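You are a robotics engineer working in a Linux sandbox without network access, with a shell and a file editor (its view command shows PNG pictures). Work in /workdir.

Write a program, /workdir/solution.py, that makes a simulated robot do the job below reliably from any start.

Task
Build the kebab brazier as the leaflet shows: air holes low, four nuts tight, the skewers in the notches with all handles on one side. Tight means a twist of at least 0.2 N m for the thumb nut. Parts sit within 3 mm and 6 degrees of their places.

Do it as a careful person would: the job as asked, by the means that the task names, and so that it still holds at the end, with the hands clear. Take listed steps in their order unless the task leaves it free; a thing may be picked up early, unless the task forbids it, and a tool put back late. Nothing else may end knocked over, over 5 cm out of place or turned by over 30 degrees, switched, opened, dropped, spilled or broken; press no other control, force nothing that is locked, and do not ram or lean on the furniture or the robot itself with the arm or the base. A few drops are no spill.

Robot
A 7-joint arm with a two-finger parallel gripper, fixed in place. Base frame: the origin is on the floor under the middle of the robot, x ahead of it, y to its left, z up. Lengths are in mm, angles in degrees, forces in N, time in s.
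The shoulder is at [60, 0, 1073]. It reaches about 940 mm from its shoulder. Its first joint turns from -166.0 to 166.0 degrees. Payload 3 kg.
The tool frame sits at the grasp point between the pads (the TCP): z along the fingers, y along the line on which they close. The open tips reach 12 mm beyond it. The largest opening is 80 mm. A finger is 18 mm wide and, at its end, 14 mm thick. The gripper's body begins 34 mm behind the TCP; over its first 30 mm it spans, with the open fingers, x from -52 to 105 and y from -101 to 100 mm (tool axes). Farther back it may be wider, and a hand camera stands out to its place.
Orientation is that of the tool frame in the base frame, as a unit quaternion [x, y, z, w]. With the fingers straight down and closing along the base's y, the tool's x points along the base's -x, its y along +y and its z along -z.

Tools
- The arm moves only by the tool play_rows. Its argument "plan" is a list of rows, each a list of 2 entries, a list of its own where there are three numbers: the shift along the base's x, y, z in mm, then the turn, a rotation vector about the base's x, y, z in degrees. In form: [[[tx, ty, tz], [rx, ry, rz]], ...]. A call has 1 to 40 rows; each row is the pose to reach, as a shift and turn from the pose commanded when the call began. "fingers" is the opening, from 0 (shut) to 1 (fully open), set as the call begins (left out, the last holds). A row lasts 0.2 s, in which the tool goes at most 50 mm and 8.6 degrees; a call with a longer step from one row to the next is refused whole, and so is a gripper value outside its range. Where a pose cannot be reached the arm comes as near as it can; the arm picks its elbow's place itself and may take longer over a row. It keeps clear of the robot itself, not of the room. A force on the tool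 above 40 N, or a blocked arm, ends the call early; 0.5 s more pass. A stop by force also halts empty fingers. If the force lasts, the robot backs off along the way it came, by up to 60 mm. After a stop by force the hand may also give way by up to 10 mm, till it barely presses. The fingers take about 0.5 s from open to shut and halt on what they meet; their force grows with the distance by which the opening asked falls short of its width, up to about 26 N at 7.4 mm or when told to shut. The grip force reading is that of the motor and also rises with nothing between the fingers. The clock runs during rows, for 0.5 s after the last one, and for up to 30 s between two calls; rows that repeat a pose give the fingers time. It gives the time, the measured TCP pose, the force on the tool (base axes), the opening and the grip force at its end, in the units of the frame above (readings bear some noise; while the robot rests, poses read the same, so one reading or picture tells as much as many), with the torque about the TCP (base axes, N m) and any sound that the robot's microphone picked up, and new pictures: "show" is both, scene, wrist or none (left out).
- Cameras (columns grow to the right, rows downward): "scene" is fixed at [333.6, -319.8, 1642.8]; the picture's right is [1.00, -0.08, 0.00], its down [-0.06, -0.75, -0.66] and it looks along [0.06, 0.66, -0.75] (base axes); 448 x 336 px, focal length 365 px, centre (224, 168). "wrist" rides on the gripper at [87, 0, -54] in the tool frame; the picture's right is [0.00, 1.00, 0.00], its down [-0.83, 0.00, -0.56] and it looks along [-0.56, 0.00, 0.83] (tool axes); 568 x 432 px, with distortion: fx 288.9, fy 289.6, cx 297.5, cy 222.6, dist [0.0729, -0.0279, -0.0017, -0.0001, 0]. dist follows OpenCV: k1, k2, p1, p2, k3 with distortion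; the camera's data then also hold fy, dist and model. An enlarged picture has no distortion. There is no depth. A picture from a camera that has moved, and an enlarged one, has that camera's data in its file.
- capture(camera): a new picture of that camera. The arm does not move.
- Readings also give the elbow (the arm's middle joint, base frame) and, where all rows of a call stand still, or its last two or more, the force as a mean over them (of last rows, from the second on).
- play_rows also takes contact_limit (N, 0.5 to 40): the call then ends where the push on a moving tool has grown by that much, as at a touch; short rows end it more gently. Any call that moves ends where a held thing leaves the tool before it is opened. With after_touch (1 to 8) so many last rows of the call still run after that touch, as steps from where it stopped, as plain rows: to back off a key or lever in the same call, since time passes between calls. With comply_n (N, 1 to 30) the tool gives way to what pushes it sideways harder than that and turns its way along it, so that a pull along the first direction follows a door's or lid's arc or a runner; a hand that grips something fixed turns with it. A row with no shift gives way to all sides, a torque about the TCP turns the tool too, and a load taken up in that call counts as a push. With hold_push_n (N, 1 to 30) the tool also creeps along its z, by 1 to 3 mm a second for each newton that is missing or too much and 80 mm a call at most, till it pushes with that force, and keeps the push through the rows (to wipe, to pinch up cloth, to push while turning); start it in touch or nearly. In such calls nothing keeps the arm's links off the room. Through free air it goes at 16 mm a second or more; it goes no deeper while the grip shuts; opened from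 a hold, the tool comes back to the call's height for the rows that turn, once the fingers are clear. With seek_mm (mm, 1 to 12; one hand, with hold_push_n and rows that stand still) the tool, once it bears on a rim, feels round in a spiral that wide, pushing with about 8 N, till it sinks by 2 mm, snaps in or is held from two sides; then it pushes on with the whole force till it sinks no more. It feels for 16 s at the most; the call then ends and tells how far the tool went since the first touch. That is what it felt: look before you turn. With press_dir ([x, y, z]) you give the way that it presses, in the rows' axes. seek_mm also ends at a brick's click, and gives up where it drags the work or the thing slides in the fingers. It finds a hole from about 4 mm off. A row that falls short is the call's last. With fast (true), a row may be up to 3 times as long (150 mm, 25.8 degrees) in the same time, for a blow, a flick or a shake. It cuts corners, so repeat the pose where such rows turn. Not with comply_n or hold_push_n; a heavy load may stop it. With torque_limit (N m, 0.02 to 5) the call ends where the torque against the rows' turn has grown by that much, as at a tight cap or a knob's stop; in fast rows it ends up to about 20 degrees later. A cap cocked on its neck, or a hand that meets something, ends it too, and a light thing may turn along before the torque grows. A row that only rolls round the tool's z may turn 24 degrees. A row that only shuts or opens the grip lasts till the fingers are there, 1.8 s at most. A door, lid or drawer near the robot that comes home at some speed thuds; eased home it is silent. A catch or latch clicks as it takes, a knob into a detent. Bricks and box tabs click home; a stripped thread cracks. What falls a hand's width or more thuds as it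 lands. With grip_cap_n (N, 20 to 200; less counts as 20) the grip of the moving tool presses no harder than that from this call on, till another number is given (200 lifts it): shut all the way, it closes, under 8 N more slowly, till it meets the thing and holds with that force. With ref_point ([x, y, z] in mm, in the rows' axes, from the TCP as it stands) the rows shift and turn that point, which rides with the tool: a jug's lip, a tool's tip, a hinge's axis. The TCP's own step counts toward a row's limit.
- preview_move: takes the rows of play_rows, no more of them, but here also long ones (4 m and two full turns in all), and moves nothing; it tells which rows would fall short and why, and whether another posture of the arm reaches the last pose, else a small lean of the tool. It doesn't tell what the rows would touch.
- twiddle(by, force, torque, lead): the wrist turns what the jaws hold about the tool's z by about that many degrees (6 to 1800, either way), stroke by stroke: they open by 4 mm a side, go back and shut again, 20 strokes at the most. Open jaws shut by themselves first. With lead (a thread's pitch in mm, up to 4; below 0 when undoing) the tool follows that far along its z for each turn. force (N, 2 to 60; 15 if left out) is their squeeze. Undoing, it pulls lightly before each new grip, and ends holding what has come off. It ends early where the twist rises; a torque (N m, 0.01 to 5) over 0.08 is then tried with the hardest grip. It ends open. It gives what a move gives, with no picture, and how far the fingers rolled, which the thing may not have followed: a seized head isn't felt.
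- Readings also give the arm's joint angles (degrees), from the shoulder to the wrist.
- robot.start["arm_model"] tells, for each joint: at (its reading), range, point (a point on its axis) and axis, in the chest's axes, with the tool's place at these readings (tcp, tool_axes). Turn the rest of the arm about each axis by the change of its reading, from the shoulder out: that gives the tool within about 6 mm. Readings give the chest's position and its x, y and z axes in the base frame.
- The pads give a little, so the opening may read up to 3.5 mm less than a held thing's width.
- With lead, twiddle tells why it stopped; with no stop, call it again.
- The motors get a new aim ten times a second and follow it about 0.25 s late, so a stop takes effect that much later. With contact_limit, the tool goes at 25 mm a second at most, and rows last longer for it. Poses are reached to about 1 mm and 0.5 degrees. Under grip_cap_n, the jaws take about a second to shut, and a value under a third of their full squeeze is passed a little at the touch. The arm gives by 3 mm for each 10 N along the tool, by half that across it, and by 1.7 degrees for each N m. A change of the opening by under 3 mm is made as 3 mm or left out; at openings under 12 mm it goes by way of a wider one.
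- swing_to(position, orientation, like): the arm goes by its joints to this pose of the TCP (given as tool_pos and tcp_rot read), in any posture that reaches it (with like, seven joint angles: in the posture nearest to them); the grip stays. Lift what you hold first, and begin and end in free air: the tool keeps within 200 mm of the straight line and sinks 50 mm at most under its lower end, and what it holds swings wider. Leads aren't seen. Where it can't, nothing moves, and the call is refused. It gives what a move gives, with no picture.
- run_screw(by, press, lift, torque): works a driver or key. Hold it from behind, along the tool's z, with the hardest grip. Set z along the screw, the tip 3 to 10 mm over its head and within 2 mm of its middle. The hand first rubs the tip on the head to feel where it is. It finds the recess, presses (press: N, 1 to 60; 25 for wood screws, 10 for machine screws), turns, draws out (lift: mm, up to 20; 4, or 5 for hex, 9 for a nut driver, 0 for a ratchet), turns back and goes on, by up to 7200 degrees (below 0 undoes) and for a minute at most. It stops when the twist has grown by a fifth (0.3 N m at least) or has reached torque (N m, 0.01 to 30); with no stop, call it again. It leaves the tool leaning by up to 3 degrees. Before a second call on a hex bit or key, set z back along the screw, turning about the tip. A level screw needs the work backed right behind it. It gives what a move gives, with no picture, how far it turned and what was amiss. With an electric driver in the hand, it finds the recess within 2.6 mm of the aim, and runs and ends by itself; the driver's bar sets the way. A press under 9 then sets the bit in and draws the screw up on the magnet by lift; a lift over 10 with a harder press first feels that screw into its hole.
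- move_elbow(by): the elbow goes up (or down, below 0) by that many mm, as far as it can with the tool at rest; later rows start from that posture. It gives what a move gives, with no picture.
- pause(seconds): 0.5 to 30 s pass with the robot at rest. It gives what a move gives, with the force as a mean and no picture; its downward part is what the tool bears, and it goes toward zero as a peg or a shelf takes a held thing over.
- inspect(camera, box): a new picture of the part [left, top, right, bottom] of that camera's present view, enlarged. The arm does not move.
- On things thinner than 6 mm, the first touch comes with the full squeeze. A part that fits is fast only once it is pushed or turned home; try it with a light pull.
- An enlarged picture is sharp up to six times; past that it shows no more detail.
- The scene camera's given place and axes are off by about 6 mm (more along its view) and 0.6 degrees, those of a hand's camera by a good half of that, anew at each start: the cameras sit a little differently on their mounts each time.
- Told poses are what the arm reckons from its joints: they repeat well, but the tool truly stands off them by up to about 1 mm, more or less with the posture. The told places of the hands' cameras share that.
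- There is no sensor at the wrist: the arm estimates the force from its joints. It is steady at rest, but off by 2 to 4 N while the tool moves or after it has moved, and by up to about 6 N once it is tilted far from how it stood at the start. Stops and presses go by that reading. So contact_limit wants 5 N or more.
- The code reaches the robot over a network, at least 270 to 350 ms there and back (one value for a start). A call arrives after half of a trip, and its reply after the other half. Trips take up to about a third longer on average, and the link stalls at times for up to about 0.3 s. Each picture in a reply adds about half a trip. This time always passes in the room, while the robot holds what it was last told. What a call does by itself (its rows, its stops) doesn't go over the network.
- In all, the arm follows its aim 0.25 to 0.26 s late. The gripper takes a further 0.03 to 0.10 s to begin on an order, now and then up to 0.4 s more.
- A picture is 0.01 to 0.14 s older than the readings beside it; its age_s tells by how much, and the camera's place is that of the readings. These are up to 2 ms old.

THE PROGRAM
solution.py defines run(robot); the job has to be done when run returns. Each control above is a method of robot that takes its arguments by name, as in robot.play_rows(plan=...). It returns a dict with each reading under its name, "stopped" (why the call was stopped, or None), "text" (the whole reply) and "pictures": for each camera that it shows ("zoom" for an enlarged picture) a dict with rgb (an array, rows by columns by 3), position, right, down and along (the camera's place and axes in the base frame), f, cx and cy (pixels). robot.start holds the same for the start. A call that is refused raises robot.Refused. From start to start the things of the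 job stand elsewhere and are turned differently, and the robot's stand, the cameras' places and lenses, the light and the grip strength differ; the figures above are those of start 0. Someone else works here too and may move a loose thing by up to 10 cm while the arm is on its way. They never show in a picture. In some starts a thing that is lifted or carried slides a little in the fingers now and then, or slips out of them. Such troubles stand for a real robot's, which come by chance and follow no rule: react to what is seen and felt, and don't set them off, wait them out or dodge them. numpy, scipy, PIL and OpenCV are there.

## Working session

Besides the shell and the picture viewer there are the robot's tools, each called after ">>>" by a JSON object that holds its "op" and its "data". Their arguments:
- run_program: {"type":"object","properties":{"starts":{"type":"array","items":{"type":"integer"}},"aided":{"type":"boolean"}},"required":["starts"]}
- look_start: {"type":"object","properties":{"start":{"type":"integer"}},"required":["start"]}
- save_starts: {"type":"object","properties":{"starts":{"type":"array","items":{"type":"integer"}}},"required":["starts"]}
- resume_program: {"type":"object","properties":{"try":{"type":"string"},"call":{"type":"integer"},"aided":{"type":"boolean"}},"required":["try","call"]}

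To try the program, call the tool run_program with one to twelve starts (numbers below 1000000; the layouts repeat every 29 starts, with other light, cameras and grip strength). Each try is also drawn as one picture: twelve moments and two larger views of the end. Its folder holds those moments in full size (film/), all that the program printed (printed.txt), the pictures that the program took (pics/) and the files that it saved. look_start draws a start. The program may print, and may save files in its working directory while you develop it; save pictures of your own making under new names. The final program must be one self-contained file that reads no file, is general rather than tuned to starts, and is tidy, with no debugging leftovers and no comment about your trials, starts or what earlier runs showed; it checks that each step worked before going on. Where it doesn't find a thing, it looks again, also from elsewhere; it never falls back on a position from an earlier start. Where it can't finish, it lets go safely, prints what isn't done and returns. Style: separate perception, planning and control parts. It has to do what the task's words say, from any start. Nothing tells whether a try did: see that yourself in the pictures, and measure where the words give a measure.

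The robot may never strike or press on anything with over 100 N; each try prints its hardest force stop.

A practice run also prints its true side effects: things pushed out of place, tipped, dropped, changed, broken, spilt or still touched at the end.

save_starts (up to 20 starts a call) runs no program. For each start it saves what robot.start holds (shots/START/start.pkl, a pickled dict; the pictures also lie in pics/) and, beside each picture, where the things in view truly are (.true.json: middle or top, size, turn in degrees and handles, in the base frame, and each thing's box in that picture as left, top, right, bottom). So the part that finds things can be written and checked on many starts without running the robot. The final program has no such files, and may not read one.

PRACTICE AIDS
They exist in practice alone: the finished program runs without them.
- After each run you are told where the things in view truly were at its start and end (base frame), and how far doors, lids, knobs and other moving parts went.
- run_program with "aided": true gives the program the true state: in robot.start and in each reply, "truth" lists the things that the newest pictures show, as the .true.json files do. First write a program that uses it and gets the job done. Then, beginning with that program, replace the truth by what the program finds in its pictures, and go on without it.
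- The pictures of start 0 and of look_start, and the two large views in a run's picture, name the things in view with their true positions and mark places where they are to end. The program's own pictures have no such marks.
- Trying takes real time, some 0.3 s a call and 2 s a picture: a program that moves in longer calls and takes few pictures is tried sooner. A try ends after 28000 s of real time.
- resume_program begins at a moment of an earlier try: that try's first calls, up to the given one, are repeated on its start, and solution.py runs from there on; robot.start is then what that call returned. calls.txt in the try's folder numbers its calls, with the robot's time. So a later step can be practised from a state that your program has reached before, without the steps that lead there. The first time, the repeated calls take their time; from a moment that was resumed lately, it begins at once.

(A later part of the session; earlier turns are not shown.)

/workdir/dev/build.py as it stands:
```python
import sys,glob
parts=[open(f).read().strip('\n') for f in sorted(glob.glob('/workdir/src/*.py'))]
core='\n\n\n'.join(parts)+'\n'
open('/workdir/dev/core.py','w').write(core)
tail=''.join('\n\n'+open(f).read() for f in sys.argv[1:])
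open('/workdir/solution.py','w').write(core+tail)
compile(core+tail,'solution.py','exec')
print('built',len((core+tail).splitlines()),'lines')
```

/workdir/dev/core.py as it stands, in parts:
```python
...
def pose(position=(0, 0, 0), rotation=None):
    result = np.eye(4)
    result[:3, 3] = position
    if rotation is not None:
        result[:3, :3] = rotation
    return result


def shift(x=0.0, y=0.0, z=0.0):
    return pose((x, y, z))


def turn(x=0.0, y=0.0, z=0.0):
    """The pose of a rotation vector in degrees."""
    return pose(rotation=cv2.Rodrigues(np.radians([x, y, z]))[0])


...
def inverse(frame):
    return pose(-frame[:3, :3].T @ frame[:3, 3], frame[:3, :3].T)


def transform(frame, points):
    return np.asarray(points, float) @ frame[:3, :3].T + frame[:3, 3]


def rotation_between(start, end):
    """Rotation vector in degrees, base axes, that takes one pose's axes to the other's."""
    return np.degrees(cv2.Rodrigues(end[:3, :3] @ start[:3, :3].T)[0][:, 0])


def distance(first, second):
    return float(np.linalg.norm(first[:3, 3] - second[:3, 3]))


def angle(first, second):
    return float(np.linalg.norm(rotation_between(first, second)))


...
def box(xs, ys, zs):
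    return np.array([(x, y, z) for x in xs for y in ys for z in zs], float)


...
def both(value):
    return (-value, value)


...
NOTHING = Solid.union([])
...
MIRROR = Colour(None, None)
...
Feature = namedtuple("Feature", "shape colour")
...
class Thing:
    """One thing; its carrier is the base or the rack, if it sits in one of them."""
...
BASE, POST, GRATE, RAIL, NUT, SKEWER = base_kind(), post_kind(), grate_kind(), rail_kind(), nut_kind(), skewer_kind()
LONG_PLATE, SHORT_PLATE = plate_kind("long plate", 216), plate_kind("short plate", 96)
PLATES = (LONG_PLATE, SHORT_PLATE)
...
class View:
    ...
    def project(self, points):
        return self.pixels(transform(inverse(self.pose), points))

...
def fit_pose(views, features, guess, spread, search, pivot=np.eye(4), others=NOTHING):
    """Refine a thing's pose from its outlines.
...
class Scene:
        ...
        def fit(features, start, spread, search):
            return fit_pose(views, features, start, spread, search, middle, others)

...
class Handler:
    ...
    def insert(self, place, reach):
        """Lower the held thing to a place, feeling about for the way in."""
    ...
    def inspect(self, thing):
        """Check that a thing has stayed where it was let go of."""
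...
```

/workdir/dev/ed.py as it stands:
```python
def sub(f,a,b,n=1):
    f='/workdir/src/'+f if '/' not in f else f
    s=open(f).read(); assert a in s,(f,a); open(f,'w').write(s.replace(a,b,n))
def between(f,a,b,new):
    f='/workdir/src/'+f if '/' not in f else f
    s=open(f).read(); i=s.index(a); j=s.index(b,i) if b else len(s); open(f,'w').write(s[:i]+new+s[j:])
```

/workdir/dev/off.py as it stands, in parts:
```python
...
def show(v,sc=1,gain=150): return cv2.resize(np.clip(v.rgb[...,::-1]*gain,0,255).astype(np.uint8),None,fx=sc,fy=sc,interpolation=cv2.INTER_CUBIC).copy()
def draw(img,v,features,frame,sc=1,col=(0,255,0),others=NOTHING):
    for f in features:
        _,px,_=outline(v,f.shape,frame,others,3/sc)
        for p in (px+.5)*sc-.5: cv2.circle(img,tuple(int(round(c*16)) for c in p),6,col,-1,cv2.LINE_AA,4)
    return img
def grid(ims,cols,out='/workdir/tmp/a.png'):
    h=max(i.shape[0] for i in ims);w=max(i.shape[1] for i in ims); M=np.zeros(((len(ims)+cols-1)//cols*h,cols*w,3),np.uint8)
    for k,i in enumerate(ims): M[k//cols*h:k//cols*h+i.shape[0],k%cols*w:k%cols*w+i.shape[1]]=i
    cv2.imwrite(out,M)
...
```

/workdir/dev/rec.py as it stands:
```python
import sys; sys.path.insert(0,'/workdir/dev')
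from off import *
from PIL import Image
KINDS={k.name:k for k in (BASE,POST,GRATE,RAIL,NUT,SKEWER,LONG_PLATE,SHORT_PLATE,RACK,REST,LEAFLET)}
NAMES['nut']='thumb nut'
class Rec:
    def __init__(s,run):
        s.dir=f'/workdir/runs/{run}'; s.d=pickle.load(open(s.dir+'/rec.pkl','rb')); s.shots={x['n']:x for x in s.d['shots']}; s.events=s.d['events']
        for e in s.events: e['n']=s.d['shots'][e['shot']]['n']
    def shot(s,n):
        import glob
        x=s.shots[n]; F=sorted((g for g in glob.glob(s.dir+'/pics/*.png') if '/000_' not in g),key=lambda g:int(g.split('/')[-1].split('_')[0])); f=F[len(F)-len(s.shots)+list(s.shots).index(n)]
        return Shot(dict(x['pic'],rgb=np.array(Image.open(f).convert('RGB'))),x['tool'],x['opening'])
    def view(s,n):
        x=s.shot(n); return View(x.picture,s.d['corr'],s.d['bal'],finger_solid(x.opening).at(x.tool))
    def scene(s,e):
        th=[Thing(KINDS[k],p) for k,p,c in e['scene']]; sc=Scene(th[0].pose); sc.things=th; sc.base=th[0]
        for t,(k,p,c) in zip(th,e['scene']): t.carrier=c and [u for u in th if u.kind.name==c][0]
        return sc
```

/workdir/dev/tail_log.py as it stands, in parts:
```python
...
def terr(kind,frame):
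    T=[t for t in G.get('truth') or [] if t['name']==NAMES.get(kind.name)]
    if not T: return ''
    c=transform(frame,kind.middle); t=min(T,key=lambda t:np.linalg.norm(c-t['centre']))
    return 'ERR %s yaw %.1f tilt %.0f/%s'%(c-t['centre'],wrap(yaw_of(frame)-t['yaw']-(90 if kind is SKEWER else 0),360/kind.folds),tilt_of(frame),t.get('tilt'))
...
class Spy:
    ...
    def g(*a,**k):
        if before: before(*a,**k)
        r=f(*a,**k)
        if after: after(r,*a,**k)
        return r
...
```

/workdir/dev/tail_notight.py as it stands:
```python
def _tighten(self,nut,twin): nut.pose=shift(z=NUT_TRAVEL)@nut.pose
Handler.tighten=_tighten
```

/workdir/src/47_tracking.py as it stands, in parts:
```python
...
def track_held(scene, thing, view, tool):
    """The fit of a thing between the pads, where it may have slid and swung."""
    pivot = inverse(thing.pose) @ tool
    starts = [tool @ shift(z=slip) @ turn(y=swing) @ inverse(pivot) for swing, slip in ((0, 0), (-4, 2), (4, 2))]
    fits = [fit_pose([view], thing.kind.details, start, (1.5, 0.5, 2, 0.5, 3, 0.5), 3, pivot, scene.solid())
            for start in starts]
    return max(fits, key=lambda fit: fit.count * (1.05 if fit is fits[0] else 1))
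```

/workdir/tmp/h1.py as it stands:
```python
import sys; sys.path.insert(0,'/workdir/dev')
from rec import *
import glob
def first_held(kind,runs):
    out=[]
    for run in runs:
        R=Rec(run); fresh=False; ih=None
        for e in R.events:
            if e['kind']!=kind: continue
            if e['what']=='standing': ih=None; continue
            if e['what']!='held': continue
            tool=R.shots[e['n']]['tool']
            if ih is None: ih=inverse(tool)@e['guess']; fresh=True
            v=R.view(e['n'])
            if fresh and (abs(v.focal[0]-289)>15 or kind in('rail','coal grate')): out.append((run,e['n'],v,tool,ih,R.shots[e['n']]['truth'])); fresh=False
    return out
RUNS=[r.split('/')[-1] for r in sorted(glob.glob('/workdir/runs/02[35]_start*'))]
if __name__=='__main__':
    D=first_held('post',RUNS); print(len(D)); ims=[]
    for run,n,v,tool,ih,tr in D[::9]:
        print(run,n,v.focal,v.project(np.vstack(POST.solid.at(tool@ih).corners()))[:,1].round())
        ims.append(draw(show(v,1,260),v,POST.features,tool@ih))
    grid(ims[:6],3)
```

View /workdir/tmp/a.png

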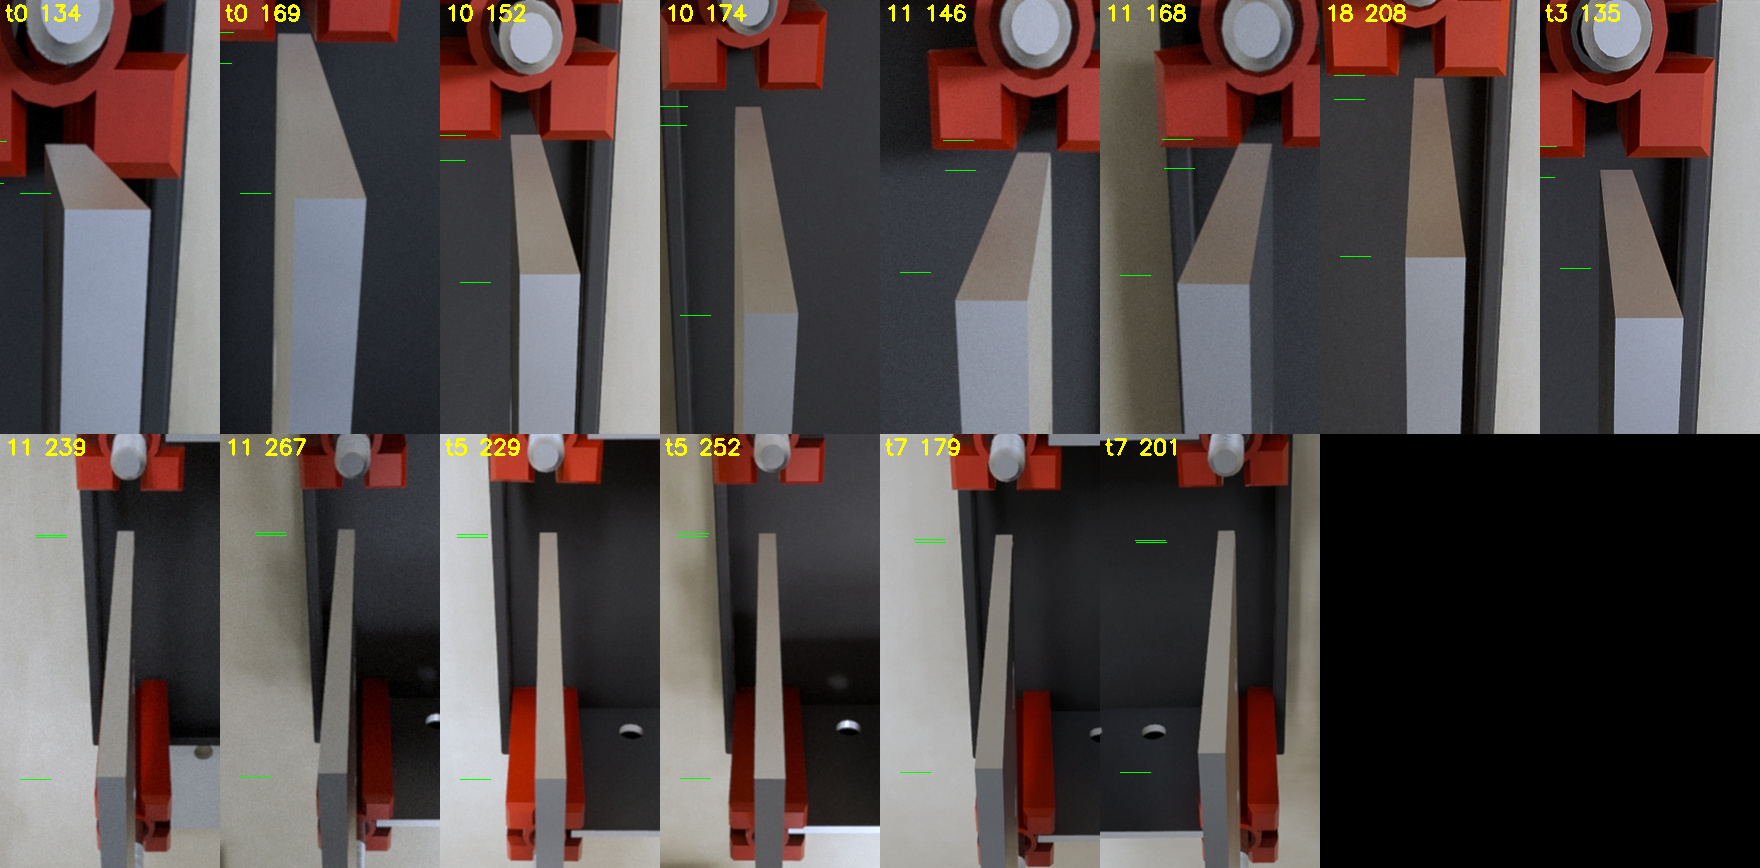

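```bash
cd /workdir/tmp; cat > h4.py <<'E'
from h1 import *
def six(a,b):
    d=inverse(a)@b; return np.r_[d[:3,3],rotation_between(np.eye(4),d)]
ims=[]
for kind in ('long plate','short plate'):
    D=first_held(kind,[r for r in RUNS if r[:3]=='025']); K=KINDS[kind]; L=K.size[0]/2
    for run,n,v,tool,ih,tr in D:
        s=1 if transform(ih,(L,0,0))[0]>0 else -1
        for th,zs in ((1.25,0),(1.25,2),(1.3,2)):
            F=[Feature([box([s*L],both(th),(5,60))],MIRROR)]
            t0=time.time()
            fs=[fit_pose([v],F,tool@shift(x)@turn(y=sw)@ih,(1.5,.5,zs,.5,2,.3),1.5,inverse(ih)) for x in (0,-2,2) for sw in (0,-2.5,2.5,-5,5)]
            f=max(fs,key=lambda f:2*f.count-f.tried)
            print(run[-7:],n,th,zs,'%d/%d'%f[1:],six(tool,f.pose@inverse(ih)).round(1),'bottom dx %.1f'%(transform(inverse(tool),transform(f.pose,(s*L,0,5)))-transform(ih,(s*L,0,5)))[0],end=' | ')
            if zs==0: f0=f
        print('%.2f'%(time.time()-t0),terr(K,f0.pose,tr or []))
        im=draw(show(v,1,170),v,F,f0.pose); c=int(v.project(transform(f0.pose,(s*L,0,60)))[0]); im=im[:,max(c-90,0):c+90].copy(); cv2.putText(im,run[-2:]+' %d'%n,(5,20),0,.7,(0,255,255),2); ims.append(im)
grid(ims,10)
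E
python3 h4.py
```

```text
_start0 134 1.25 0 70/71 [-0.3  0.1  0.   0.   0.3 -0.1] bottom dx -0.1 | _start0 134 1.25 2 71/72 [-0.3 -0.1 -1.   0.   0.2 -0.1] bottom dx -0.1 | _start0 134 1.3 2 72/72 [-0.4 -0.   1.   0.1  0.3 -0. ] bottom dx -0.2 | 0.12 [-0.15 -0.   -0.25  0.48]
_start0 169 1.25 0 70/91 [ 1.3 -0.4  0.1 -0.5 -0.6 -0.2] bottom dx 0.9 | _start0 169 1.25 2 87/121 [ 0.2 -0.1  1.   0.4  1.3 -0.1] bottom dx 1.1 | _start0 169 1.3 2 65/83 [ 1.1 -0.3 -0.9 -0.8 -1.5 -0.1] bottom dx -0.0 | 0.12 [ 0.63 -0.61 -0.46  0.61]
start10 152 1.25 0 94/94 [ 0.3  0.   0.   0.  -0.2 -0. ] bottom dx 0.1 | start10 152 1.25 2 94/94 [ 0.3 -0.  -0.5  0.  -0.2 -0. ] bottom dx 0.1 | start10 152 1.3 2 94/94 [-0.   0.   1.8  0.1 -0.   0. ] bottom dx -0.1 | 0.13 [ 0.73 -0.88 -0.1  -0.  ]
start10 174 1.25 0 100/124 [ 0.1  0.   0.   0.  -0.1 -0. ] bottom dx 0.0 | start10 174 1.25 2 124/126 [ 1.3 -0.2 -7.2 -0.4 -1.3 -0.1] bottom dx 0.3 | start10 174 1.3 2 124/126 [ 0.9 -0.2 -5.3 -0.3 -1.  -0.1] bottom dx 0.2 | 0.12 [ 1.19 -0.92  0.14 -0.22]
start11 146 1.25 0 103/103 [-0.9 -0.1  0.  -0.   0.1  0.1] bottom dx -0.8 | start11 146 1.25 2 104/104 [-0.8  0.  -0.7 -0.   0.   0. ] bottom dx -0.7 | start11 146 1.3 2 104/104 [-1.1 -0.   1.3 -0.1  0.2 -0. ] bottom dx -0.9 | 0.13 [ 0.62 -0.07 -0.19  0.12]
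start11 168 1.25 0 100/100 [-0.3 -0.1  0.  -0.1  0.1  0.1] bottom dx -0.2 | start11 168 1.25 2 100/100 [-0.1  0.1 -1.  -0.1 -0.1  0.1] bottom dx -0.2 | start11 168 1.3 2 100/100 [-0.4  0.   1.  -0.2  0.1  0. ] bottom dx -0.3 | 0.14 [ 0.73 -0.45  0.54 -0.31]
start18 208 1.25 0 110/112 [-0.1  0.1  0.  -0.1 -0.1  0.1] bottom dx -0.2 | start18 208 1.25 2 110/112 [-0.1  0.1  0.  -0.1 -0.1  0.1] bottom dx -0.2 | start18 208 1.3 2 110/112 [-0.3  0.2  2.2 -0.1  0.1  0.1] bottom dx -0.2 | 0.12 [ 0.49  0.07  0.55 -0.17]
_start3 135 1.25 0 102/102 [-1.6 -0.1 -0.   0.   0.1  0. ] bottom dx -1.5 | _start3 135 1.25 2 102/102 [-1.6 -0.   0.3  0.   0.1  0. ] bottom dx -1.5 | _start3 135 1.3 2 102/102 [-2.   0.   2.5  0.1  0.3  0. ] bottom dx -1.7 | 0.13 [-0.09  0.33  0.39  0.21]
_start3 186 1.25 0 107/133 [ 0.3 -0.   0.   0.  -0.1  0. ] bottom dx 0.2 | _start3 186 1.25 2 128/140 [ 2.7 -0.4 -9.4 -0.5 -2.3 -0.2] bottom dx 1.0 | _start3 186 1.3 2 134/136 [ 2.3 -0.3 -7.7 -0.5 -1.9 -0.1] bottom dx 0.8 | 0.12 [ 0.12  0.27  0.88 -0.13]
_start5 185 1.25 0 82/82 [ 0.3 -0.   0.   0.   0.1 -0. ] bottom dx 0.4 | _start5 185 1.25 2 83/83 [ 0.4 -0.  -0.4 -0.   0.  -0. ] bottom dx 0.4 | _start5 185 1.3 2 83/83 [ 0.2 -0.   1.4  0.   0.1  0. ] bottom dx 0.3 | 0.13 [ 0.47  0.52 -0.18  0.36]
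_start5 207 1.25 0 83/83 [-0.1 -0.   0.   0.  -0.1 -0. ] bottom dx -0.2 | _start5 207 1.25 2 83/83 [-0.1 -0.1 -0.3  0.  -0.1 -0. ] bottom dx -0.2 | _start5 207 1.3 2 83/83 [-0.2 -0.1  1.5  0.  -0.   0. ] bottom dx -0.2 | 0.13 [ 0.27  0.12 -0.39 -0.01]
_start7 135 1.25 0 100/100 [-0.1 -0.2  0.  -0.   0.2  0. ] bottom dx 0.1 | _start7 135 1.25 2 97/97 [ 0.  -0.1 -0.4  0.   0.2 -0. ] bottom dx 0.1 | _start7 135 1.3 2 98/99 [-0.4 -0.2  1.8 -0.1  0.4 -0.1] bottom dx -0.0 | 0.13 [0.88 0.62 0.38 0.08]
_start7 157 1.25 0 105/105 [-2.  -0.2  0.  -0.1 -0.1  0. ] bottom dx -2.1 | _start7 157 1.25 2 105/105 [-1.8 -0.  -0.9 -0.1 -0.2 -0. ] bottom dx -2.0 | _start7 157 1.3 2 105/105 [-2.3 -0.1  1.4 -0.1  0.  -0.1] bottom dx -2.2 | 0.13 [ 0.67 -0.31  0.21  0.03]
start11 239 1.25 0 135/135 [ 0.7 -0.   0.  -0.   0.4  0. ] bottom dx 1.0 | start11 239 1.25 2 147/156 [ 1.4  0.  -4.1 -0.1  1.9  0. ] bottom dx 3.1 | start11 239 1.3 2 135/135 [ 1.   0.  -0.6 -0.   0.1  0. ] bottom dx 1.1 | 0.12 [-0.25 -0.74 -0.09 -0.1 ]
start11 267 1.25 0 150/163 [ 0.9  0.1 -0.1 -0.3  5.6  0.1] bottom dx 5.7 | start11 267 1.25 2 146/156 [ 1.1  0.1 -3.8 -0.1  2.1  0.1] bottom dx 3.0 | start11 267 1.3 2 148/157 [-0.2  0.1 -1.7 -0.1  3.   0. ] bottom dx 2.4 | 0.12 [ 2.92  2.22  0.53 -0.02]
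_start5 229 1.25 0 135/135 [ 0.3 -0.  -0.  -0.   0.2 -0. ] bottom dx 0.5 | _start5 229 1.25 2 151/161 [ 0.4 -0.  -3.7  0.   2.4 -0. ] bottom dx 2.5 | _start5 229 1.3 2 155/170 [-1.4 -0.  -1.8  0.   4.5 -0. ] bottom dx 2.5 | 0.12 [-0.72 -1.02 -0.49  0.3 ]
_start5 252 1.25 0 144/152 [-1.3 -0.1 -0.   0.1  2.7 -0. ] bottom dx 1.1 | _start5 252 1.25 2 156/168 [-0.1 -0.1 -4.1  0.2  3.2 -0. ] bottom dx 2.7 | _start5 252 1.3 2 156/168 [-1.4 -0.1 -2.   0.2  4.1 -0. ] bottom dx 2.2 | 0.12 [0.3  0.41 0.37 0.06]
_start7 179 1.25 0 128/128 [ 0.8 -0.1 -0.  -0.   0.3 -0. ] bottom dx 1.1 | _start7 179 1.25 2 128/128 [ 1.6 -0.1 -1.4  0.  -0.2 -0. ] bottom dx 1.4 | _start7 179 1.3 2 127/128 [ 0.4 -0.1  0.6 -0.   0.5 -0. ] bottom dx 0.8 | 0.11 [ 0.23 -0.64  0.19  0.29]
_start7 201 1.25 0 117/123 [ 1.9  0.1 -0.  -0.  -0.5  0. ] bottom dx 1.4 | _start7 201 1.25 2 117/123 [ 1.7  0.1  0.3 -0.  -0.4  0. ] bottom dx 1.4 | _start7 201 1.3 2 117/123 [ 0.5 -0.   2.4 -0.1  0.3 -0. ] bottom dx 0.7 | 0.11 [-1.1  -0.84  2.98 -0.24]
```

View /workdir/tmp/a.png

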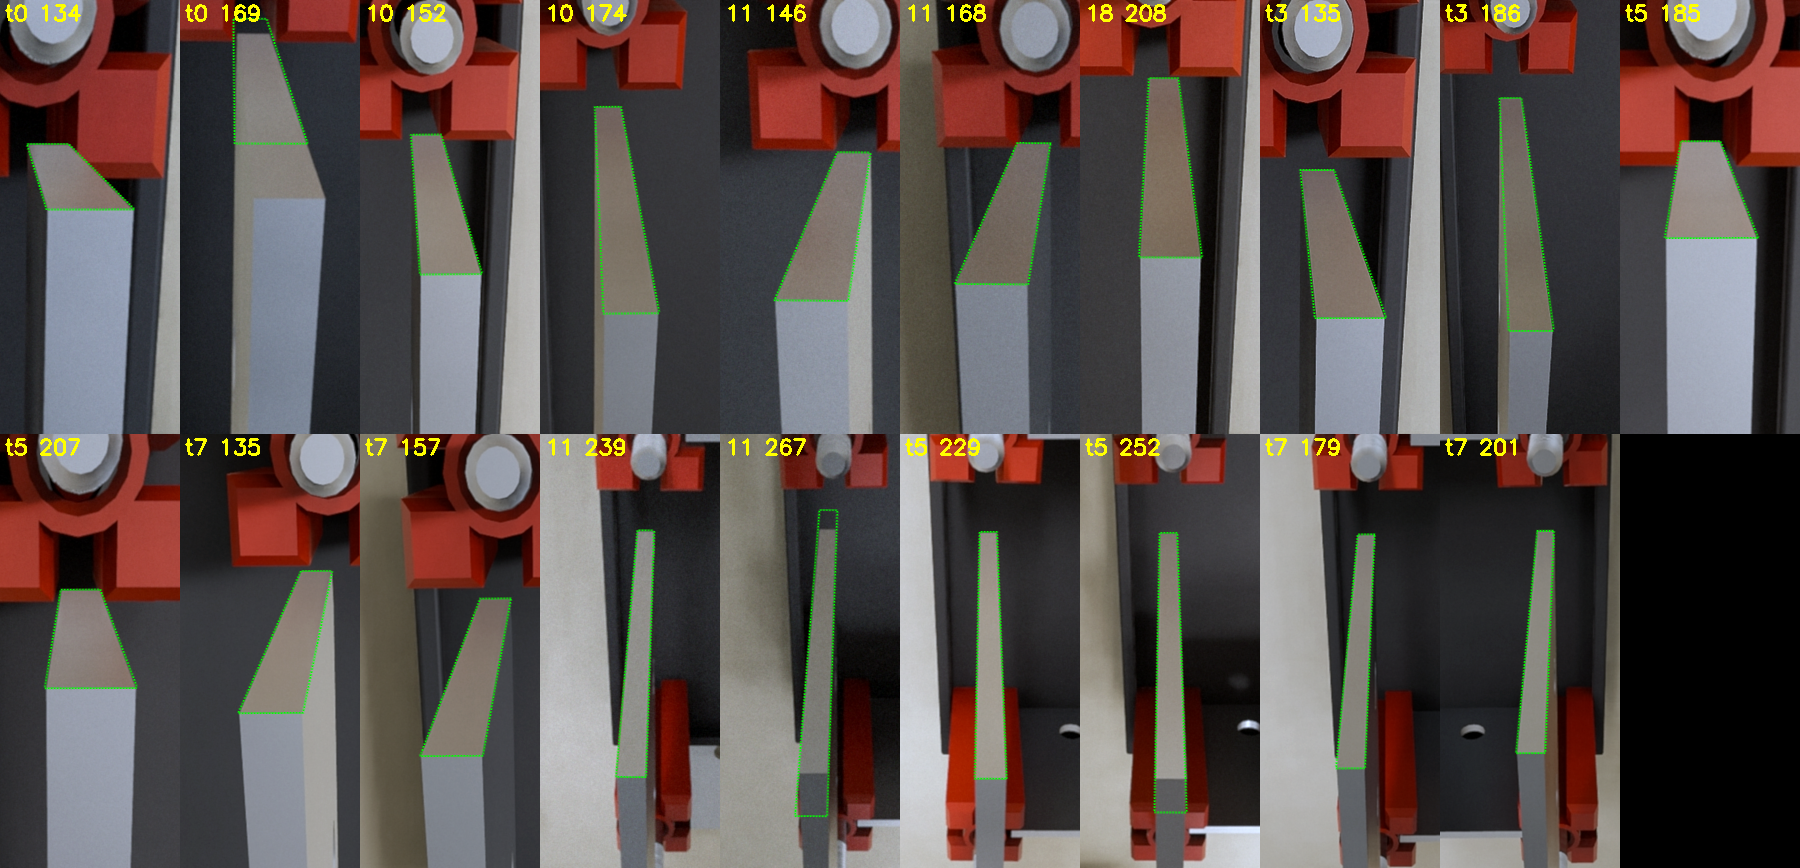

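```bash
cd /workdir/tmp; cat > h4.py <<'E'
from h1 import *
def six(a,b):
    d=inverse(a)@b; return np.r_[d[:3,3],rotation_between(np.eye(4),d)]
ims=[]
for kind in ('long plate','short plate'):
    D=first_held(kind,[r for r in RUNS if r[:3]=='025']); K=KINDS[kind]; L=K.size[0]/2
    for run,n,v,tool,ih,tr in D:
        s=1 if transform(ih,(L,0,0))[0]>0 else -1
        E=Feature([box([s*L],both(1.27),(5,60))],MIRROR)
        for F in (K.details,[E],[E,K.details[1]]):
            t0=time.time()
            fs=[fit_pose([v],F,tool@shift(x)@turn(y=sw)@ih,(1.5,.5,0,.5,2,.3),1.5,inverse(ih)) for x in (0,-2,2) for sw in (0,-2.5,2.5,-5,5)]
            f=max(fs,key=lambda f:f.support); o=[g.support for g in fs if np.abs(six(g.pose,f.pose)).max()>1]
            print(run[-7:],n,'%d/%d %.2f/%.2f'%(*f[1:],f.support,max(o,default=0)),six(tool,f.pose@inverse(ih)).round(1)[[0,4]],'bdx %.1f'%(transform(inverse(tool),transform(f.pose,(s*L,0,5)))-transform(ih,(s*L,0,5)))[0],end=' | ')
        print('%.2f'%(time.time()-t0))
E
python3 h4.py
```

```text
_start0 134 261/289 0.90/0.70 [-0.3  0.3] bdx -0.1 | _start0 134 71/72 0.99/0.85 [-0.3  0.2] bdx -0.1 | _start0 134 149/198 0.75/0.75 [-0.1 -4.3] bdx -4.0 | 0.26
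_start0 169 343/344 1.00/0.76 [-0.1  0.2] bdx 0.0 | _start0 169 72/93 0.77/0.77 [ 1.3 -0.6] bdx 0.9 | _start0 169 280/320 0.88/0.70 [-0.1  0.1] bdx -0.0 | 0.25
start10 152 246/251 0.98/0.86 [ 0.3 -0.2] bdx 0.1 | start10 152 94/94 1.00/0.75 [ 0.3 -0.2] bdx 0.1 | start10 152 245/251 0.98/0.73 [ 0.3 -0.2] bdx 0.1 | 0.22
start10 174 241/241 1.00/0.65 [ 0.1 -0. ] bdx 0.0 | start10 174 78/91 0.86/0.81 [ 1.8 -2.5] bdx -0.1 | start10 174 272/295 0.92/0.79 [ 0.1 -0.1] bdx 0.0 | 0.21
start11 146 234/234 1.00/0.64 [-0.9  0.1] bdx -0.8 | start11 146 104/104 1.00/0.77 [-0.9  0.1] bdx -0.8 | start11 146 255/255 1.00/0.78 [-0.9  0.1] bdx -0.8 | 0.25
start11 168 246/247 1.00/0.82 [-0.3  0.1] bdx -0.2 | start11 168 100/100 1.00/0.74 [-0.3  0. ] bdx -0.2 | start11 168 255/256 1.00/0.80 [-0.3  0. ] bdx -0.2 | 0.26
start18 208 286/287 1.00/0.00 [-0.1 -0.1] bdx -0.1 | start18 208 110/112 0.98/0.78 [-0.1 -0.2] bdx -0.2 | start18 208 293/297 0.99/0.68 [-0.1 -0.1] bdx -0.2 | 0.23
_start3 135 214/214 1.00/0.74 [-1.6  0.1] bdx -1.5 | _start3 135 102/102 1.00/0.74 [-1.6  0.1] bdx -1.5 | _start3 135 243/243 1.00/0.81 [-1.6  0.1] bdx -1.5 | 0.25
_start3 186 234/234 1.00/0.83 [ 0.2 -0. ] bdx 0.2 | _start3 186 75/85 0.88/0.80 [ 3.2 -4.7] bdx -0.5 | _start3 186 279/305 0.91/0.79 [ 0.2 -0. ] bdx 0.2 | 0.23
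_start5 185 275/275 1.00/0.83 [0.4 0.2] bdx 0.5 | _start5 185 83/83 1.00/1.00 [0.3 0.1] bdx 0.4 | _start5 185 239/239 1.00/0.75 [0.3 0.1] bdx 0.4 | 0.28
_start5 207 259/259 1.00/0.72 [-0.1 -0. ] bdx -0.1 | _start5 207 83/83 1.00/1.00 [-0.1 -0.1] bdx -0.2 | _start5 207 233/233 1.00/0.69 [-0.1 -0.1] bdx -0.2 | 0.26
_start7 135 249/249 1.00/0.70 [-0.1  0.2] bdx 0.1 | _start7 135 98/98 1.00/0.68 [-0.1  0.2] bdx 0.1 | _start7 135 257/257 1.00/0.58 [-0.1  0.2] bdx 0.1 | 0.26
_start7 157 213/214 1.00/0.75 [-2.  -0.1] bdx -2.1 | _start7 157 105/105 1.00/0.75 [-2.  -0.1] bdx -2.1 | _start7 157 248/249 1.00/0.59 [-2.  -0.1] bdx -2.1 | 0.27
start11 239 193/227 0.85/0.82 [ 1.1 -0.4] bdx 0.7 | start11 239 135/135 1.00/0.97 [0.6 0.4] bdx 1.0 | start11 239 281/306 0.92/0.89 [0.6 0.4] bdx 0.9 | 0.21
start11 267 191/221 0.86/0.81 [0.2 0.9] bdx 1.0 | start11 267 134/134 1.00/0.96 [0.6 0.1] bdx 0.8 | start11 267 282/306 0.92/0.92 [0.5 0.2] bdx 0.7 | 0.21
_start5 229 220/222 0.99/0.97 [0.3 0.4] bdx 0.6 | _start5 229 135/135 1.00/0.96 [0.3 0.2] bdx 0.4 | _start5 229 305/306 1.00/0.96 [0.3 0.2] bdx 0.5 | 0.22
_start5 252 220/220 1.00/0.96 [0.1 0.3] bdx 0.4 | _start5 252 135/135 1.00/0.96 [0.1 0.1] bdx 0.2 | _start5 252 305/306 1.00/0.98 [0.1 0.1] bdx 0.2 | 0.22
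_start7 179 213/225 0.95/0.91 [0.8 0.3] bdx 1.1 | _start7 179 128/128 1.00/0.96 [0.7 0.4] bdx 1.0 | _start7 179 284/296 0.96/0.94 [0.7 0.3] bdx 1.0 | 0.21
_start7 201 234/234 1.00/0.00 [ 1.9 -0.5] bdx 1.4 | _start7 201 117/123 0.95/0.90 [ 1.9 -0.5] bdx 1.4 | _start7 201 289/295 0.98/0.81 [ 1.9 -0.5] bdx 1.4 | 0.21
```

```bash
cd /workdir; cat > tmp/e.py <<'E'
import sys; sys.path.insert(0,'/workdir/dev')
from ed import *
between('47_tracking.py','def track_held',None,'''def track_held(scene, thing, view, tool):
    """The fit of a thing between the pads, where it may have slid and swung."""
    pivot = inverse(thing.pose) @ tool
    spread = (1.0, 0.4, 0 if thing.kind in PLATES else 0.5, 0.3, 1.0, 0.3)
    others = scene.solid()

    def merit(fit):
        moved = inverse(tool) @ fit.pose @ pivot
        return fit.support - 0.005 * (distance(moved, np.eye(4)) + angle(moved, np.eye(4)))

    starts = [tool @ shift(x, 0, z) @ turn(y=swing) @ inverse(pivot)
              for x, z in ((0, 0), (2, 0), (-2, 0), (0, 2.5)) for swing in (0, 2.5, -2.5, 5, -5)]
    return max((fit_pose([view], thing.kind.details, start, spread, 1.5, pivot, others) for start in starts), key=merit)
''')
E
python3 tmp/e.py; python3 dev/build.py dev/tail_log.py dev/tail_notight.py
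cat > tmp/h5.py <<'E'
from h1 import *
def six(a,b):
    d=inverse(a)@b; return np.r_[d[:3,3],rotation_between(np.eye(4),d)]
class S:
    def solid(s): return NOTHING
for kind in sys.argv[1:]:
    K=KINDS[kind]; D=first_held(kind,[r for r in RUNS if r[:3]=='025' or kind in('post',)]); A=[]; t0=time.time()
    for run,n,v,tool,ih,tr in D:
        f=track_held(S(),Thing(K,tool@ih),v,tool); d=six(tool,f.pose@inverse(ih)); e=terr(K,f.pose,tr or []); e0=terr(K,tool@ih,tr or [])
        A.append(np.r_[d,f.support])
        if np.abs(d).max()>1.2 or f.support<.6: print(run,n,kind,'%d/%d'%f[1:],d.round(1),'ERR',None if e is None else e.round(1),'nom',None if e is None else e0.round(1))
    A=np.array(A); print(kind,len(A),'%.2fs'%((time.time()-t0)/len(A)),'mean',A.mean(0),'sd',A.std(0))
E
cd tmp; python3 h5.py post 'long plate' 'short plate' grate rail nut skewer
```

```text
built 1926 lines
023_start10 95 post 164/210 [ 1.3  0.1  0.3 -0.2  0.2  0.2] ERR [ 0.4 -0.8 -0.4  0.7] nom [1.4 0.  0.1 0.8]
023_start10 115 post 178/211 [ 1.3 -0.2  0.7  0.   0.1 -0.1] ERR [ 0.9  0.3 -1.1 -0.1] nom [ 0.1 -0.7 -0.2 -0.1]
023_start8 54 post 177/213 [ 1.7 -0.   0.3  0.   0.2 -0.1] ERR [ 0.5 -0.8 -0.8  0.2] nom [-0.7  0.4 -0.1  0.1]
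025_start0 114 post 194/235 [ 1.2 -0.2  0.2 -0.2 -0.   0. ] ERR [-0.4 -0.2 -0.3 -0. ] nom [ 0.4  0.7 -0.4  0. ]
025_start10 114 post 180/214 [ 1.6 -0.1  0.6  0.  -0.6 -0.2] ERR [ 1.2  0.  -1.2  0. ] nom [ 0.4 -1.  -0.5 -0.1]
025_start11 74 post 167/177 [ 1.4  0.   0.1 -0.1 -0.1  0. ] ERR [-0.   0.2 -0.1 -0.1] nom [ 0.9  1.  -0.3 -0.1]
025_start18 122 post 172/214 [ 1.8  0.3  0.3 -0.1  0.1  0.1] ERR [ 0.4 -0.5 -0.5  0.7] nom [-0.7  1.   0.3  0.8]
post 56 0.26s mean [ 0.5  -0.04  0.37 -0.02 -0.13  0.02  0.87] sd [0.56 0.13 0.3  0.16 0.22 0.12 0.05]
025_start0 134 long plate 263/289 [-0.3 -0.   0.  -1.3  0.3  0. ] ERR [-0.4 -0.3 -0.3  0.3] nom [ 0.1 -0.1 -0.1  0.3]
025_start3 135 long plate 214/214 [-1.6 -0.1 -0.   0.   0.1  0.1] ERR [-0.   0.4  0.4  0.1] nom [ 1.  -0.8  0.4  0.2]
025_start7 157 long plate 213/214 [-2.  -0.1 -0.  -0.1 -0.1  0. ] ERR [ 0.6 -0.3  0.2  0.1] nom [ 2.  -1.9  0.2  0.1]
long plate 13 0.29s mean [-0.35 -0.03 -0.02 -0.13  0.06  0.01  0.98] sd [0.69 0.11 0.05 0.35 0.14 0.04 0.03]
025_start11 239 short plate 194/223 [-0.9 -0.   2.5 -0.   1.4 -0.2] ERR [ 0.6  0.1 -2.6  0.1] nom [ 0.4 -0.1 -0.1 -0.1]
025_start7 179 short plate 218/230 [ 1.6 -0.2  0.  -0.   1.4  0.2] ERR [-0.6 -1.6  0.2  0.1] nom [0.8 0.1 0.2 0.3]
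025_start7 201 short plate 234/234 [ 1.9  0.1  0.  -0.  -0.5 -0. ] ERR [-1.1 -0.8  3.  -0.2] nom [ 0.1  0.3  3.  -0.2]
short plate 6 0.22s mean [ 0.51  0.    0.45 -0.    0.48 -0.06  0.94] sd [0.95 0.16 0.92 0.04 0.7  0.14 0.07]Traceback (most recent call last):
  File "/workdir/tmp/h5.py", line 12, in <module>
    A=np.array(A); print(kind,len(A),'%.2fs'%((time.time()-t0)/len(A)),'mean',A.mean(0),'sd',A.std(0))
                                              ~~~~~~~~~~~~~~~~^~~~~~~
ZeroDivisionError: float division by zero
```

```bash
cd /workdir/tmp; sed -i "s/('rail','coal grate')/('rail','grate')/" h1.py; python3 h5.py grate rail nut skewer; cat ../runs/025_start7/out.txt | sed -n '/grate/,$p' | cut -c1-170 | head -70
```

```text
025_start11 289 grate 1142/1409 [-0.5  0.1 -1.4  0.  -0.1  0.1] ERR [-0.4  0.2  0.7 -0.1] nom [-0.  -0.1 -0.7 -0. ]
grate 3 0.51s mean [-0.63 -0.01 -1.16  0.19 -0.19  0.09  0.79] sd [0.12 0.08 0.17 0.16 0.03 0.03 0.03]
025_start11 309 rail 275/325 [ 1.2  0.3 -0.   0.   0.  -0. ] ERR [-0.2 -0.6  0.2 -0.1] nom [-0.9  0.5  0.1 -0.2]
rail 5 0.22s mean [-0.32  0.12  0.06  0.18  0.04 -0.04  0.83] sd [0.8  0.08 0.38 0.12 0.33 0.06 0.02]
025_start11 356 nut 27/121 [ 1.4  0.2 -0.  -0.  -0.3 -0. ] ERR None nom None
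025_start11 415 nut 68/146 [ 0.1  0.1 -0.7 -0.1 -2.4  0. ] ERR None nom None
025_start5 354 nut 31/120 [ 0.7 -0.   0.2  0.   0.5 -0. ] ERR None nom None
nut 10 0.14s mean [ 0.58 -0.01 -0.13 -0.04 -0.29  0.01  0.62] sd [0.51 0.12 0.32 0.08 0.77 0.01 0.21]
025_start11 455 skewer 131/168 [-0.7  0.1  0.8 -0.  -1.7 -0.2] ERR [0.9 0.8 0.9 0.1] nom [ 0.6 -0.  -0.3 -0.1]
025_start11 495 skewer 57/57 [-2.   0.1  0.2  0.1 -1.7 -0.1] ERR [-0.5 -0.8 -0.2  0. ] nom [ 0.9  0.8 -0.1 -0.1]
025_start5 447 skewer 133/194 [-0.6  0.   0.6  0.  -1.6  0. ] ERR [ 0.3 -0.7 -0.7 -0.1] nom [ 0.9 -0.1  1.8 -0.1]
025_start5 467 skewer 120/171 [-1.   0.1  0.9 -0.  -1.2  0.1] ERR [ 0.8 -0.1  0.7  0.2] nom [ 0.  -0.9  0.1  0.3]
025_start5 507 skewer 119/165 [-1.7  0.1  1.6 -0.  -6.3  0.5] ERR [-1.4 -2.9 -9.6 -0.6] nom [ 0.1 -0.4 -0.2 -0. ]
025_start5 549 skewer 52/88 [ 1.5 -0.1 -0.1  0.   0.   0.1] ERR [ 2.2  1.9 -0.9  0.1] nom [ 1.3  0.8 -0.8  0.2]
skewer 11 0.20s mean [-0.66  0.06  0.63  0.   -1.51  0.    0.72] sd [0.84 0.09 0.48 0.05 1.62 0.21 0.1 ]
 347 PLAN #209 grate [-302.  -77.    0.] -> base [ 0.  0. 18.] (x0 z47 y0 r0 p0) cost 0 open 28.0 21.0
 351   see #212 grate 106/144 [ 0.4  0.5  0.  -0.2] ERR [ 0.5 -0.5 -0.1] yaw 0.0 tilt 0/0
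 354   see #214 grate 164/170 [ 0.2 -0.3  0.   0.1] ERR [ 0.5 -0.2 -0.1] yaw 0.1 tilt 0/0
 359   grasped 7.5
 367   base #222 0/0 [0. 0. 0.]
 370   held #224 1055/1300 [-0.7 -0.1 -1.   0.1 -0.2  0. ] ERR [0.7 0.1 1.5] yaw -0.3 tilt 0/0
 376   lower 6 gap 1.0 F [-2.  -0.9 -1.4] o 7.5 stopped in row 16: the force o
 380   inspect ERR [  1.1  -0.2 -90.1] yaw 0.0 tilt 0/0
 380   see #229 grate 932/1077 [-0.7  0.5  0.   0. ] ERR [-0.1  0.7 -0.1] yaw 0.1 tilt 0/0
 380 PLAN #229 rail [-333. -172.    0.] -> base [ 0. 55. 80.] (x0 z20 y0 r0 p0) cost 2 open 26.0 19.0
 385   see #232 rail 145/145 [ 0.5 -0.4  0.   0. ] ERR [0.6 1.4 0.4] yaw -0.2 tilt 0/0
 388   see #234 rail 197/197 [ 0.3  0.2  0.  -0. ] ERR [0.3 1.5 0.4] yaw -0.2 tilt 0/0
 394   grasped 6.0
 401   base #242 0/0 [0. 0. 0.]
 404   held #244 273/337 [-0.9  0.2 -0.3  0.2 -0.3 -0.1] ERR [-1.4  1.6  0.7] yaw 0.2 tilt 0/0
 408   lower 6 gap 7.5 F [-3.9 -0.4 -1.7] o 6.0 stopped in row 6: the force on
 409   lower 11 gap 7.5 F [-2.8  0.3 -1.4] o 6.0 stopped in row 3: the force on
 412   held #250 277/332 [ 0.2 -0.  -0.3  0.1 -0.5 -0. ] ERR [-0.9  0.9  1.1] yaw 0.2 tilt 1/0
 416   lower 6 gap 7.7 F [-1.3  0.4 -0.6] o 6.0 stopped in row 6: the force on
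 417   lower 11 gap 7.7 F [ 0.   0.7 -2.1] o 6.0 stopped in row 3: the force on
 420   held #256 276/335 [ 0.2  0.  -0.2  0.  -0.8 -0. ] ERR [-1.3  0.8  1.3] yaw 0.1 tilt 1/0
 423   lower 6 gap 19.9 F [-1.6 -1.1 -1.4] o 6.0 stopped in row 4: the force on
 425   lower 11 gap 19.9 F [-1.2 -1.1 -0.8] o 6.0 stopped in row 3: the force on
 427   held #262 272/333 [ 0.2 -0.1  0.1  0.  -0.7  0.1] ERR [-0.9  1.2  0.9] yaw 0.0 tilt 1/0
 430   lower 6 gap 19.5 F [-1.6 -0.8  0.7] o 6.0 stopped in row 3: the force on
 432   lower 11 gap 19.5 F [-3.  -0.3  0.7] o 6.0 stopped in row 3: the force on
 434   held #268 271/329 [ 0.1 -0.  -0.2 -0.  -0.5 -0. ] ERR [-0.9  1.1  1. ] yaw 0.1 tilt 1/0
 438   lower 6 gap 19.6 F [-0.5 -0.3 -0.7] o 6.0 stopped in row 4: the force on
 439   lower 11 gap 13.9 F [-1.1 -0.1 -0.2] o 6.0 stopped in row 3: the force on
 442   held #274 277/333 [-0.6 -0.   0.1  0.   2.2  0. ] ERR [-1.3  1.7  1.2] yaw 0.1 tilt 2/3
 445   lower 6 gap 19.9 F [-2.3  0.2 -1. ] o 6.0 stopped in row 4: the force on
 447   lower 11 gap 19.9 F [-2.3  0.2 -0.5] o 6.0 stopped in row 3: the force on
 449   held #280 283/335 [ 0.2 -0.   0.2 -0.1 -0.1  0. ] ERR [-0.8  1.1  1.2] yaw -0.3 tilt 0/1
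 453   lower 6 gap 7.6 F [-1.8  0.7 -1.8] o 6.0 stopped in row 6: the force on
 455   lower 11 gap 7.6 F [-2.3  0.8 -2.5] o 6.0 stopped in row 3: the force on
 456 SETBACK #284 the rail does not go in None
 456 END cpu 22
```

```bash
cd /workdir; for f in runs/02[345]_*/out.txt; do awk -v f=$f '/PLAN/{k=$4" "$5} /lower/{for(i=1;i<=NF;i++) if($i=="gap") g=$(i+1); if (g>3.0 || g<-1.5) print substr(k,1,5), g}' $f; done | sort | awk '{a[$1]=a[$1]" "$2} END{for(k in a) print k, a[k]}'; cat runs/025_start7/calls.txt | sed -n 228,250p | cut -c1-150
```

```text
nut  [ [ [ [ [ [ [ [ [ [ [ [ [ [ [ [ [ [ [ [ [ [ [ [ [ [ [ [ [ [ [ [ [ [ [ [ [ [ [ [ [ [ [ [ [ [ [ [ [
rail  10.4 10.9 11.0 13.9 18.0 18.6 19.5 19.5 19.6 19.9 19.9 19.9 19.9 3.1 3.1 3.4 6.7 7.5 7.5 7.6 7.6 7.6 7.7 7.7 7.8 8.1 8.2 8.7 9.7
short  -2.0 -2.2 -2.2 -2.3 -2.3 -2.3 -2.4 -2.4 -2.5 -2.6 -2.7 -2.8 -2.9 -2.9 29.9 3.4 39.5 5.1 5.3 57.0 57.7 59.2 6.1 6.4 6.6 60.3 60.7 61.0
long  -1.9 -2.1 -2.1 -2.2 -2.2 -2.2 -2.3 -2.3 -2.3 -2.3 -2.3 -2.3 -2.5 -2.5 -2.6 -2.6 -2.6 -2.6 -2.7 -2.7 -2.7 -2.7 -2.7 -2.7 -2.8 -2.8 -2.8 -2.8 -2.9 -2.9 -2.9 -3.0 -3.0 -3.1 -3.1 -3.2 -3.2 -3.2 -3.2 10.1 10.1 10.6 10.7 10.7 10.8 10.8 10.9 10.9 11.0 11.1 11.2 11.4 11.5 11.8 12.3 12.8 13.1 13.1 13.9 14.2 15.1 15.7 16.0 16.8 17.2 18.4 21.4 21.9 22.0 22.0 23.2 23.2 26.9 26.9 30.6 31.9 33.4 36.8 36.9 39.9 4.2 4.8 45.0 45.2 5.0 52.1 53.1 58.8 59.7 6.6 6.9 60.3 60.8 61.7 61.8 62.1 62.9 67.4 69.1 7.2 7.2 7.2 7.3 7.3 7.3 7.4 7.5 7.6 7.6 70.9 8.4 9.7
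skewe  -1.9 -2.0 -2.6 9.0
post  -1.6 10.7 11.0 27.9 3.2 3.6 35.5 37.1 39.4 42.3 43.3 44.4 48.1 49.2 49.8 52.4 52.7 53.0 66.4 78.2 78.3 78.3 79.0 79.0 79.9 79.9 80.1 80.1 80.2 80.2 80.2 80.2 80.3 80.4 80.4 80.5 80.9 81.0 81.3
228 380.1 s play_rows
229 380.4 s capture
230 383.6 s swing_to
231 384.9 s pause
232 385.2 s capture
233 387.9 s play_rows
234 388.2 s capture
235 389.6 s play_rows
236 391.9 s play_rows
237 393.7 s play_rows
238 395.3 s play_rows
239 397.3 s play_rows
240 400.0 s swing_to
241 401.3 s pause
242 401.6 s capture
243 404.0 s play_rows
244 404.3 s capture
245 405.8 s play_rows
246 408.0 s play_rows
247 409.4 s play_rows
248 410.6 s play_rows
249 411.8 s play_rows
250 412.1 s capture
```

```bash
cd /workdir; cat > dev/tail_t.py <<'E'
import pickle
def run(robot):
    np.set_printoptions(suppress=True,precision=1,linewidth=220)
    def show(r): print(np.array(r['tool_pos']),np.array(r['wrist_force']),np.array(r['torque'])*100,r['stopped'])
    show(robot.start)
    r=robot.capture(camera='wrist'); r=robot.inspect(camera='wrist',box=[230,0,380,114])
    r=robot.play_rows(plan=[[[0,0,0],[0,0,0]]]*3,hold_push_n=8,seek_mm=3,press_dir=[0,0,-1]); show(r); print(r['text'][:900])
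    r=robot.inspect(camera='wrist',box=[230,0,380,114])
E
python3 dev/build.py dev/tail_t.py
```

```text
built 1863 lines
```

>>> {"op": "resume_program", "data": {"try": "025_start7", "call": 246, "aided": true}}

```text
start 7: the program ran to its end; ended at 414 s after 4 calls; force stops 0; side effects: manghal rail2 is still touched; picture: runs/026_start7/film.png
truly, at the start (base frame, mm): corner post middle [122.0, 743.0, 771.0], turned -62.0 degrees; corner post middle [444.0, 221.0, 771.0], turned 30.0 degrees; corner post middle [409.0, 351.0, 771.0], turned -118.0 degrees; corner post middle [490.0, 254.0, 771.0], turned 102.0 degrees; long plate middle [371.0, 701.0, 775.0], turned -55.0 degrees; short plate middle [300.0, 729.0, 775.0], turned -55.0 degrees; notched rail middle [102.0, 535.0, 749.0], turned 138.0 degrees; long plate middle [405.0, 725.0, 775.0], turned -55.0 degrees; short plate middle [374.0, 625.0, 775.0], turned -55.0 degrees; notched rail middle [164.0, 565.0, 749.0], turned -49.0 degrees; coal grate middle [253.0, 611.0, 766.0], turned -42.0 degrees; short skewer middle [719.0, 312.0, 764.0], turned -52.0 degrees; short skewer middle [865.0, 128.0, 746.0], turned -41.0 degrees; short skewer middle [774.0, 243.0, 764.0], turned -52.0 degrees; short skewer middle [803.0, 308.0, 766.0], turned 127.0 degrees; short skewer middle [844.0, 221.0, 764.0], turned 122.0 degrees
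truly, at the end (base frame, mm): corner post middle [565.0, 330.0, 789.0], turned -135.0 degrees; corner post middle [480.0, 572.0, 789.0], turned -46.0 degrees; corner post middle [401.0, 494.0, 789.0], turned 46.0 degrees; long plate middle [483.0, 414.0, 788.0], turned -45.0 degrees; short plate middle [442.0, 533.0, 788.0], turned -135.0 degrees; notched rail middle [102.0, 535.0, 749.0], turned 138.0 degrees; long plate middle [561.0, 491.0, 788.0], turned -45.0 degrees; short plate middle [604.0, 371.0, 788.0], turned -135.0 degrees; notched rail middle [561.0, 491.0, 829.0], turned -45.0 degrees; coal grate middle [522.0, 452.0, 784.0], turned -45.0 degrees; short skewer middle [719.0, 312.0, 764.0], turned -52.0 degrees; short skewer middle [865.0, 128.0, 746.0], turned -41.0 degrees; short skewer middle [774.0, 243.0, 764.0], turned -52.0 degrees; short skewer middle [803.0, 308.0, 766.0], turned 127.0 degrees; short skewer middle [844.0, 221.0, 764.0], turned 122.0 degrees; thumb nut middle [344.0, 383.0, 753.0], turned -74.0 degrees
[561.6 490.4 847.8] [-3.9 -0.4 -1.7] [  7. -14.   6.] stopped in row 6: the force on the tool changed by as much as was asked; the commanded pose now lies on the row's line, as far along as the tool got
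[560.9 491.5 840.7] [-1.6 -1.8 -1.4] [41. -9.  9.] stopped in row 3: it sank and bears again, or is held from two sides; the commanded pose is now the measured one
clock: 413.1
tool_pos: [560.9, 491.5, 840.7]
tcp_rot: [0.924, -0.383, 0.002, 0.001]
wrist_force: [-1.6, -1.8, -1.4]
mean force: [-3.79, -1.36, 3.8]
torque: [0.41, -0.09, 0.09]
opening: 6.0
gripper_force: 27.0
joint angles: [42.8, 43.0, 2.0, 89.8, -2.2, 47.2, -89.2]
elbow: [260.0, 190.0, 1248.0]
joints allow a turn about the tool's z of: [230.0, -140.0]
the tool went since the first touch: [-1.0, 0.8, -7.2]
chest position: [0.1, 0.1, 1073.2]
chest axes: [[1.0, 0.0, 0.0], [0.0, 1.0, 0.0], [0.0, 0.0, 1.0]]
stopped in row 3: it sank and bears again, or is held from two sides; the commanded pose is now the measured one
```

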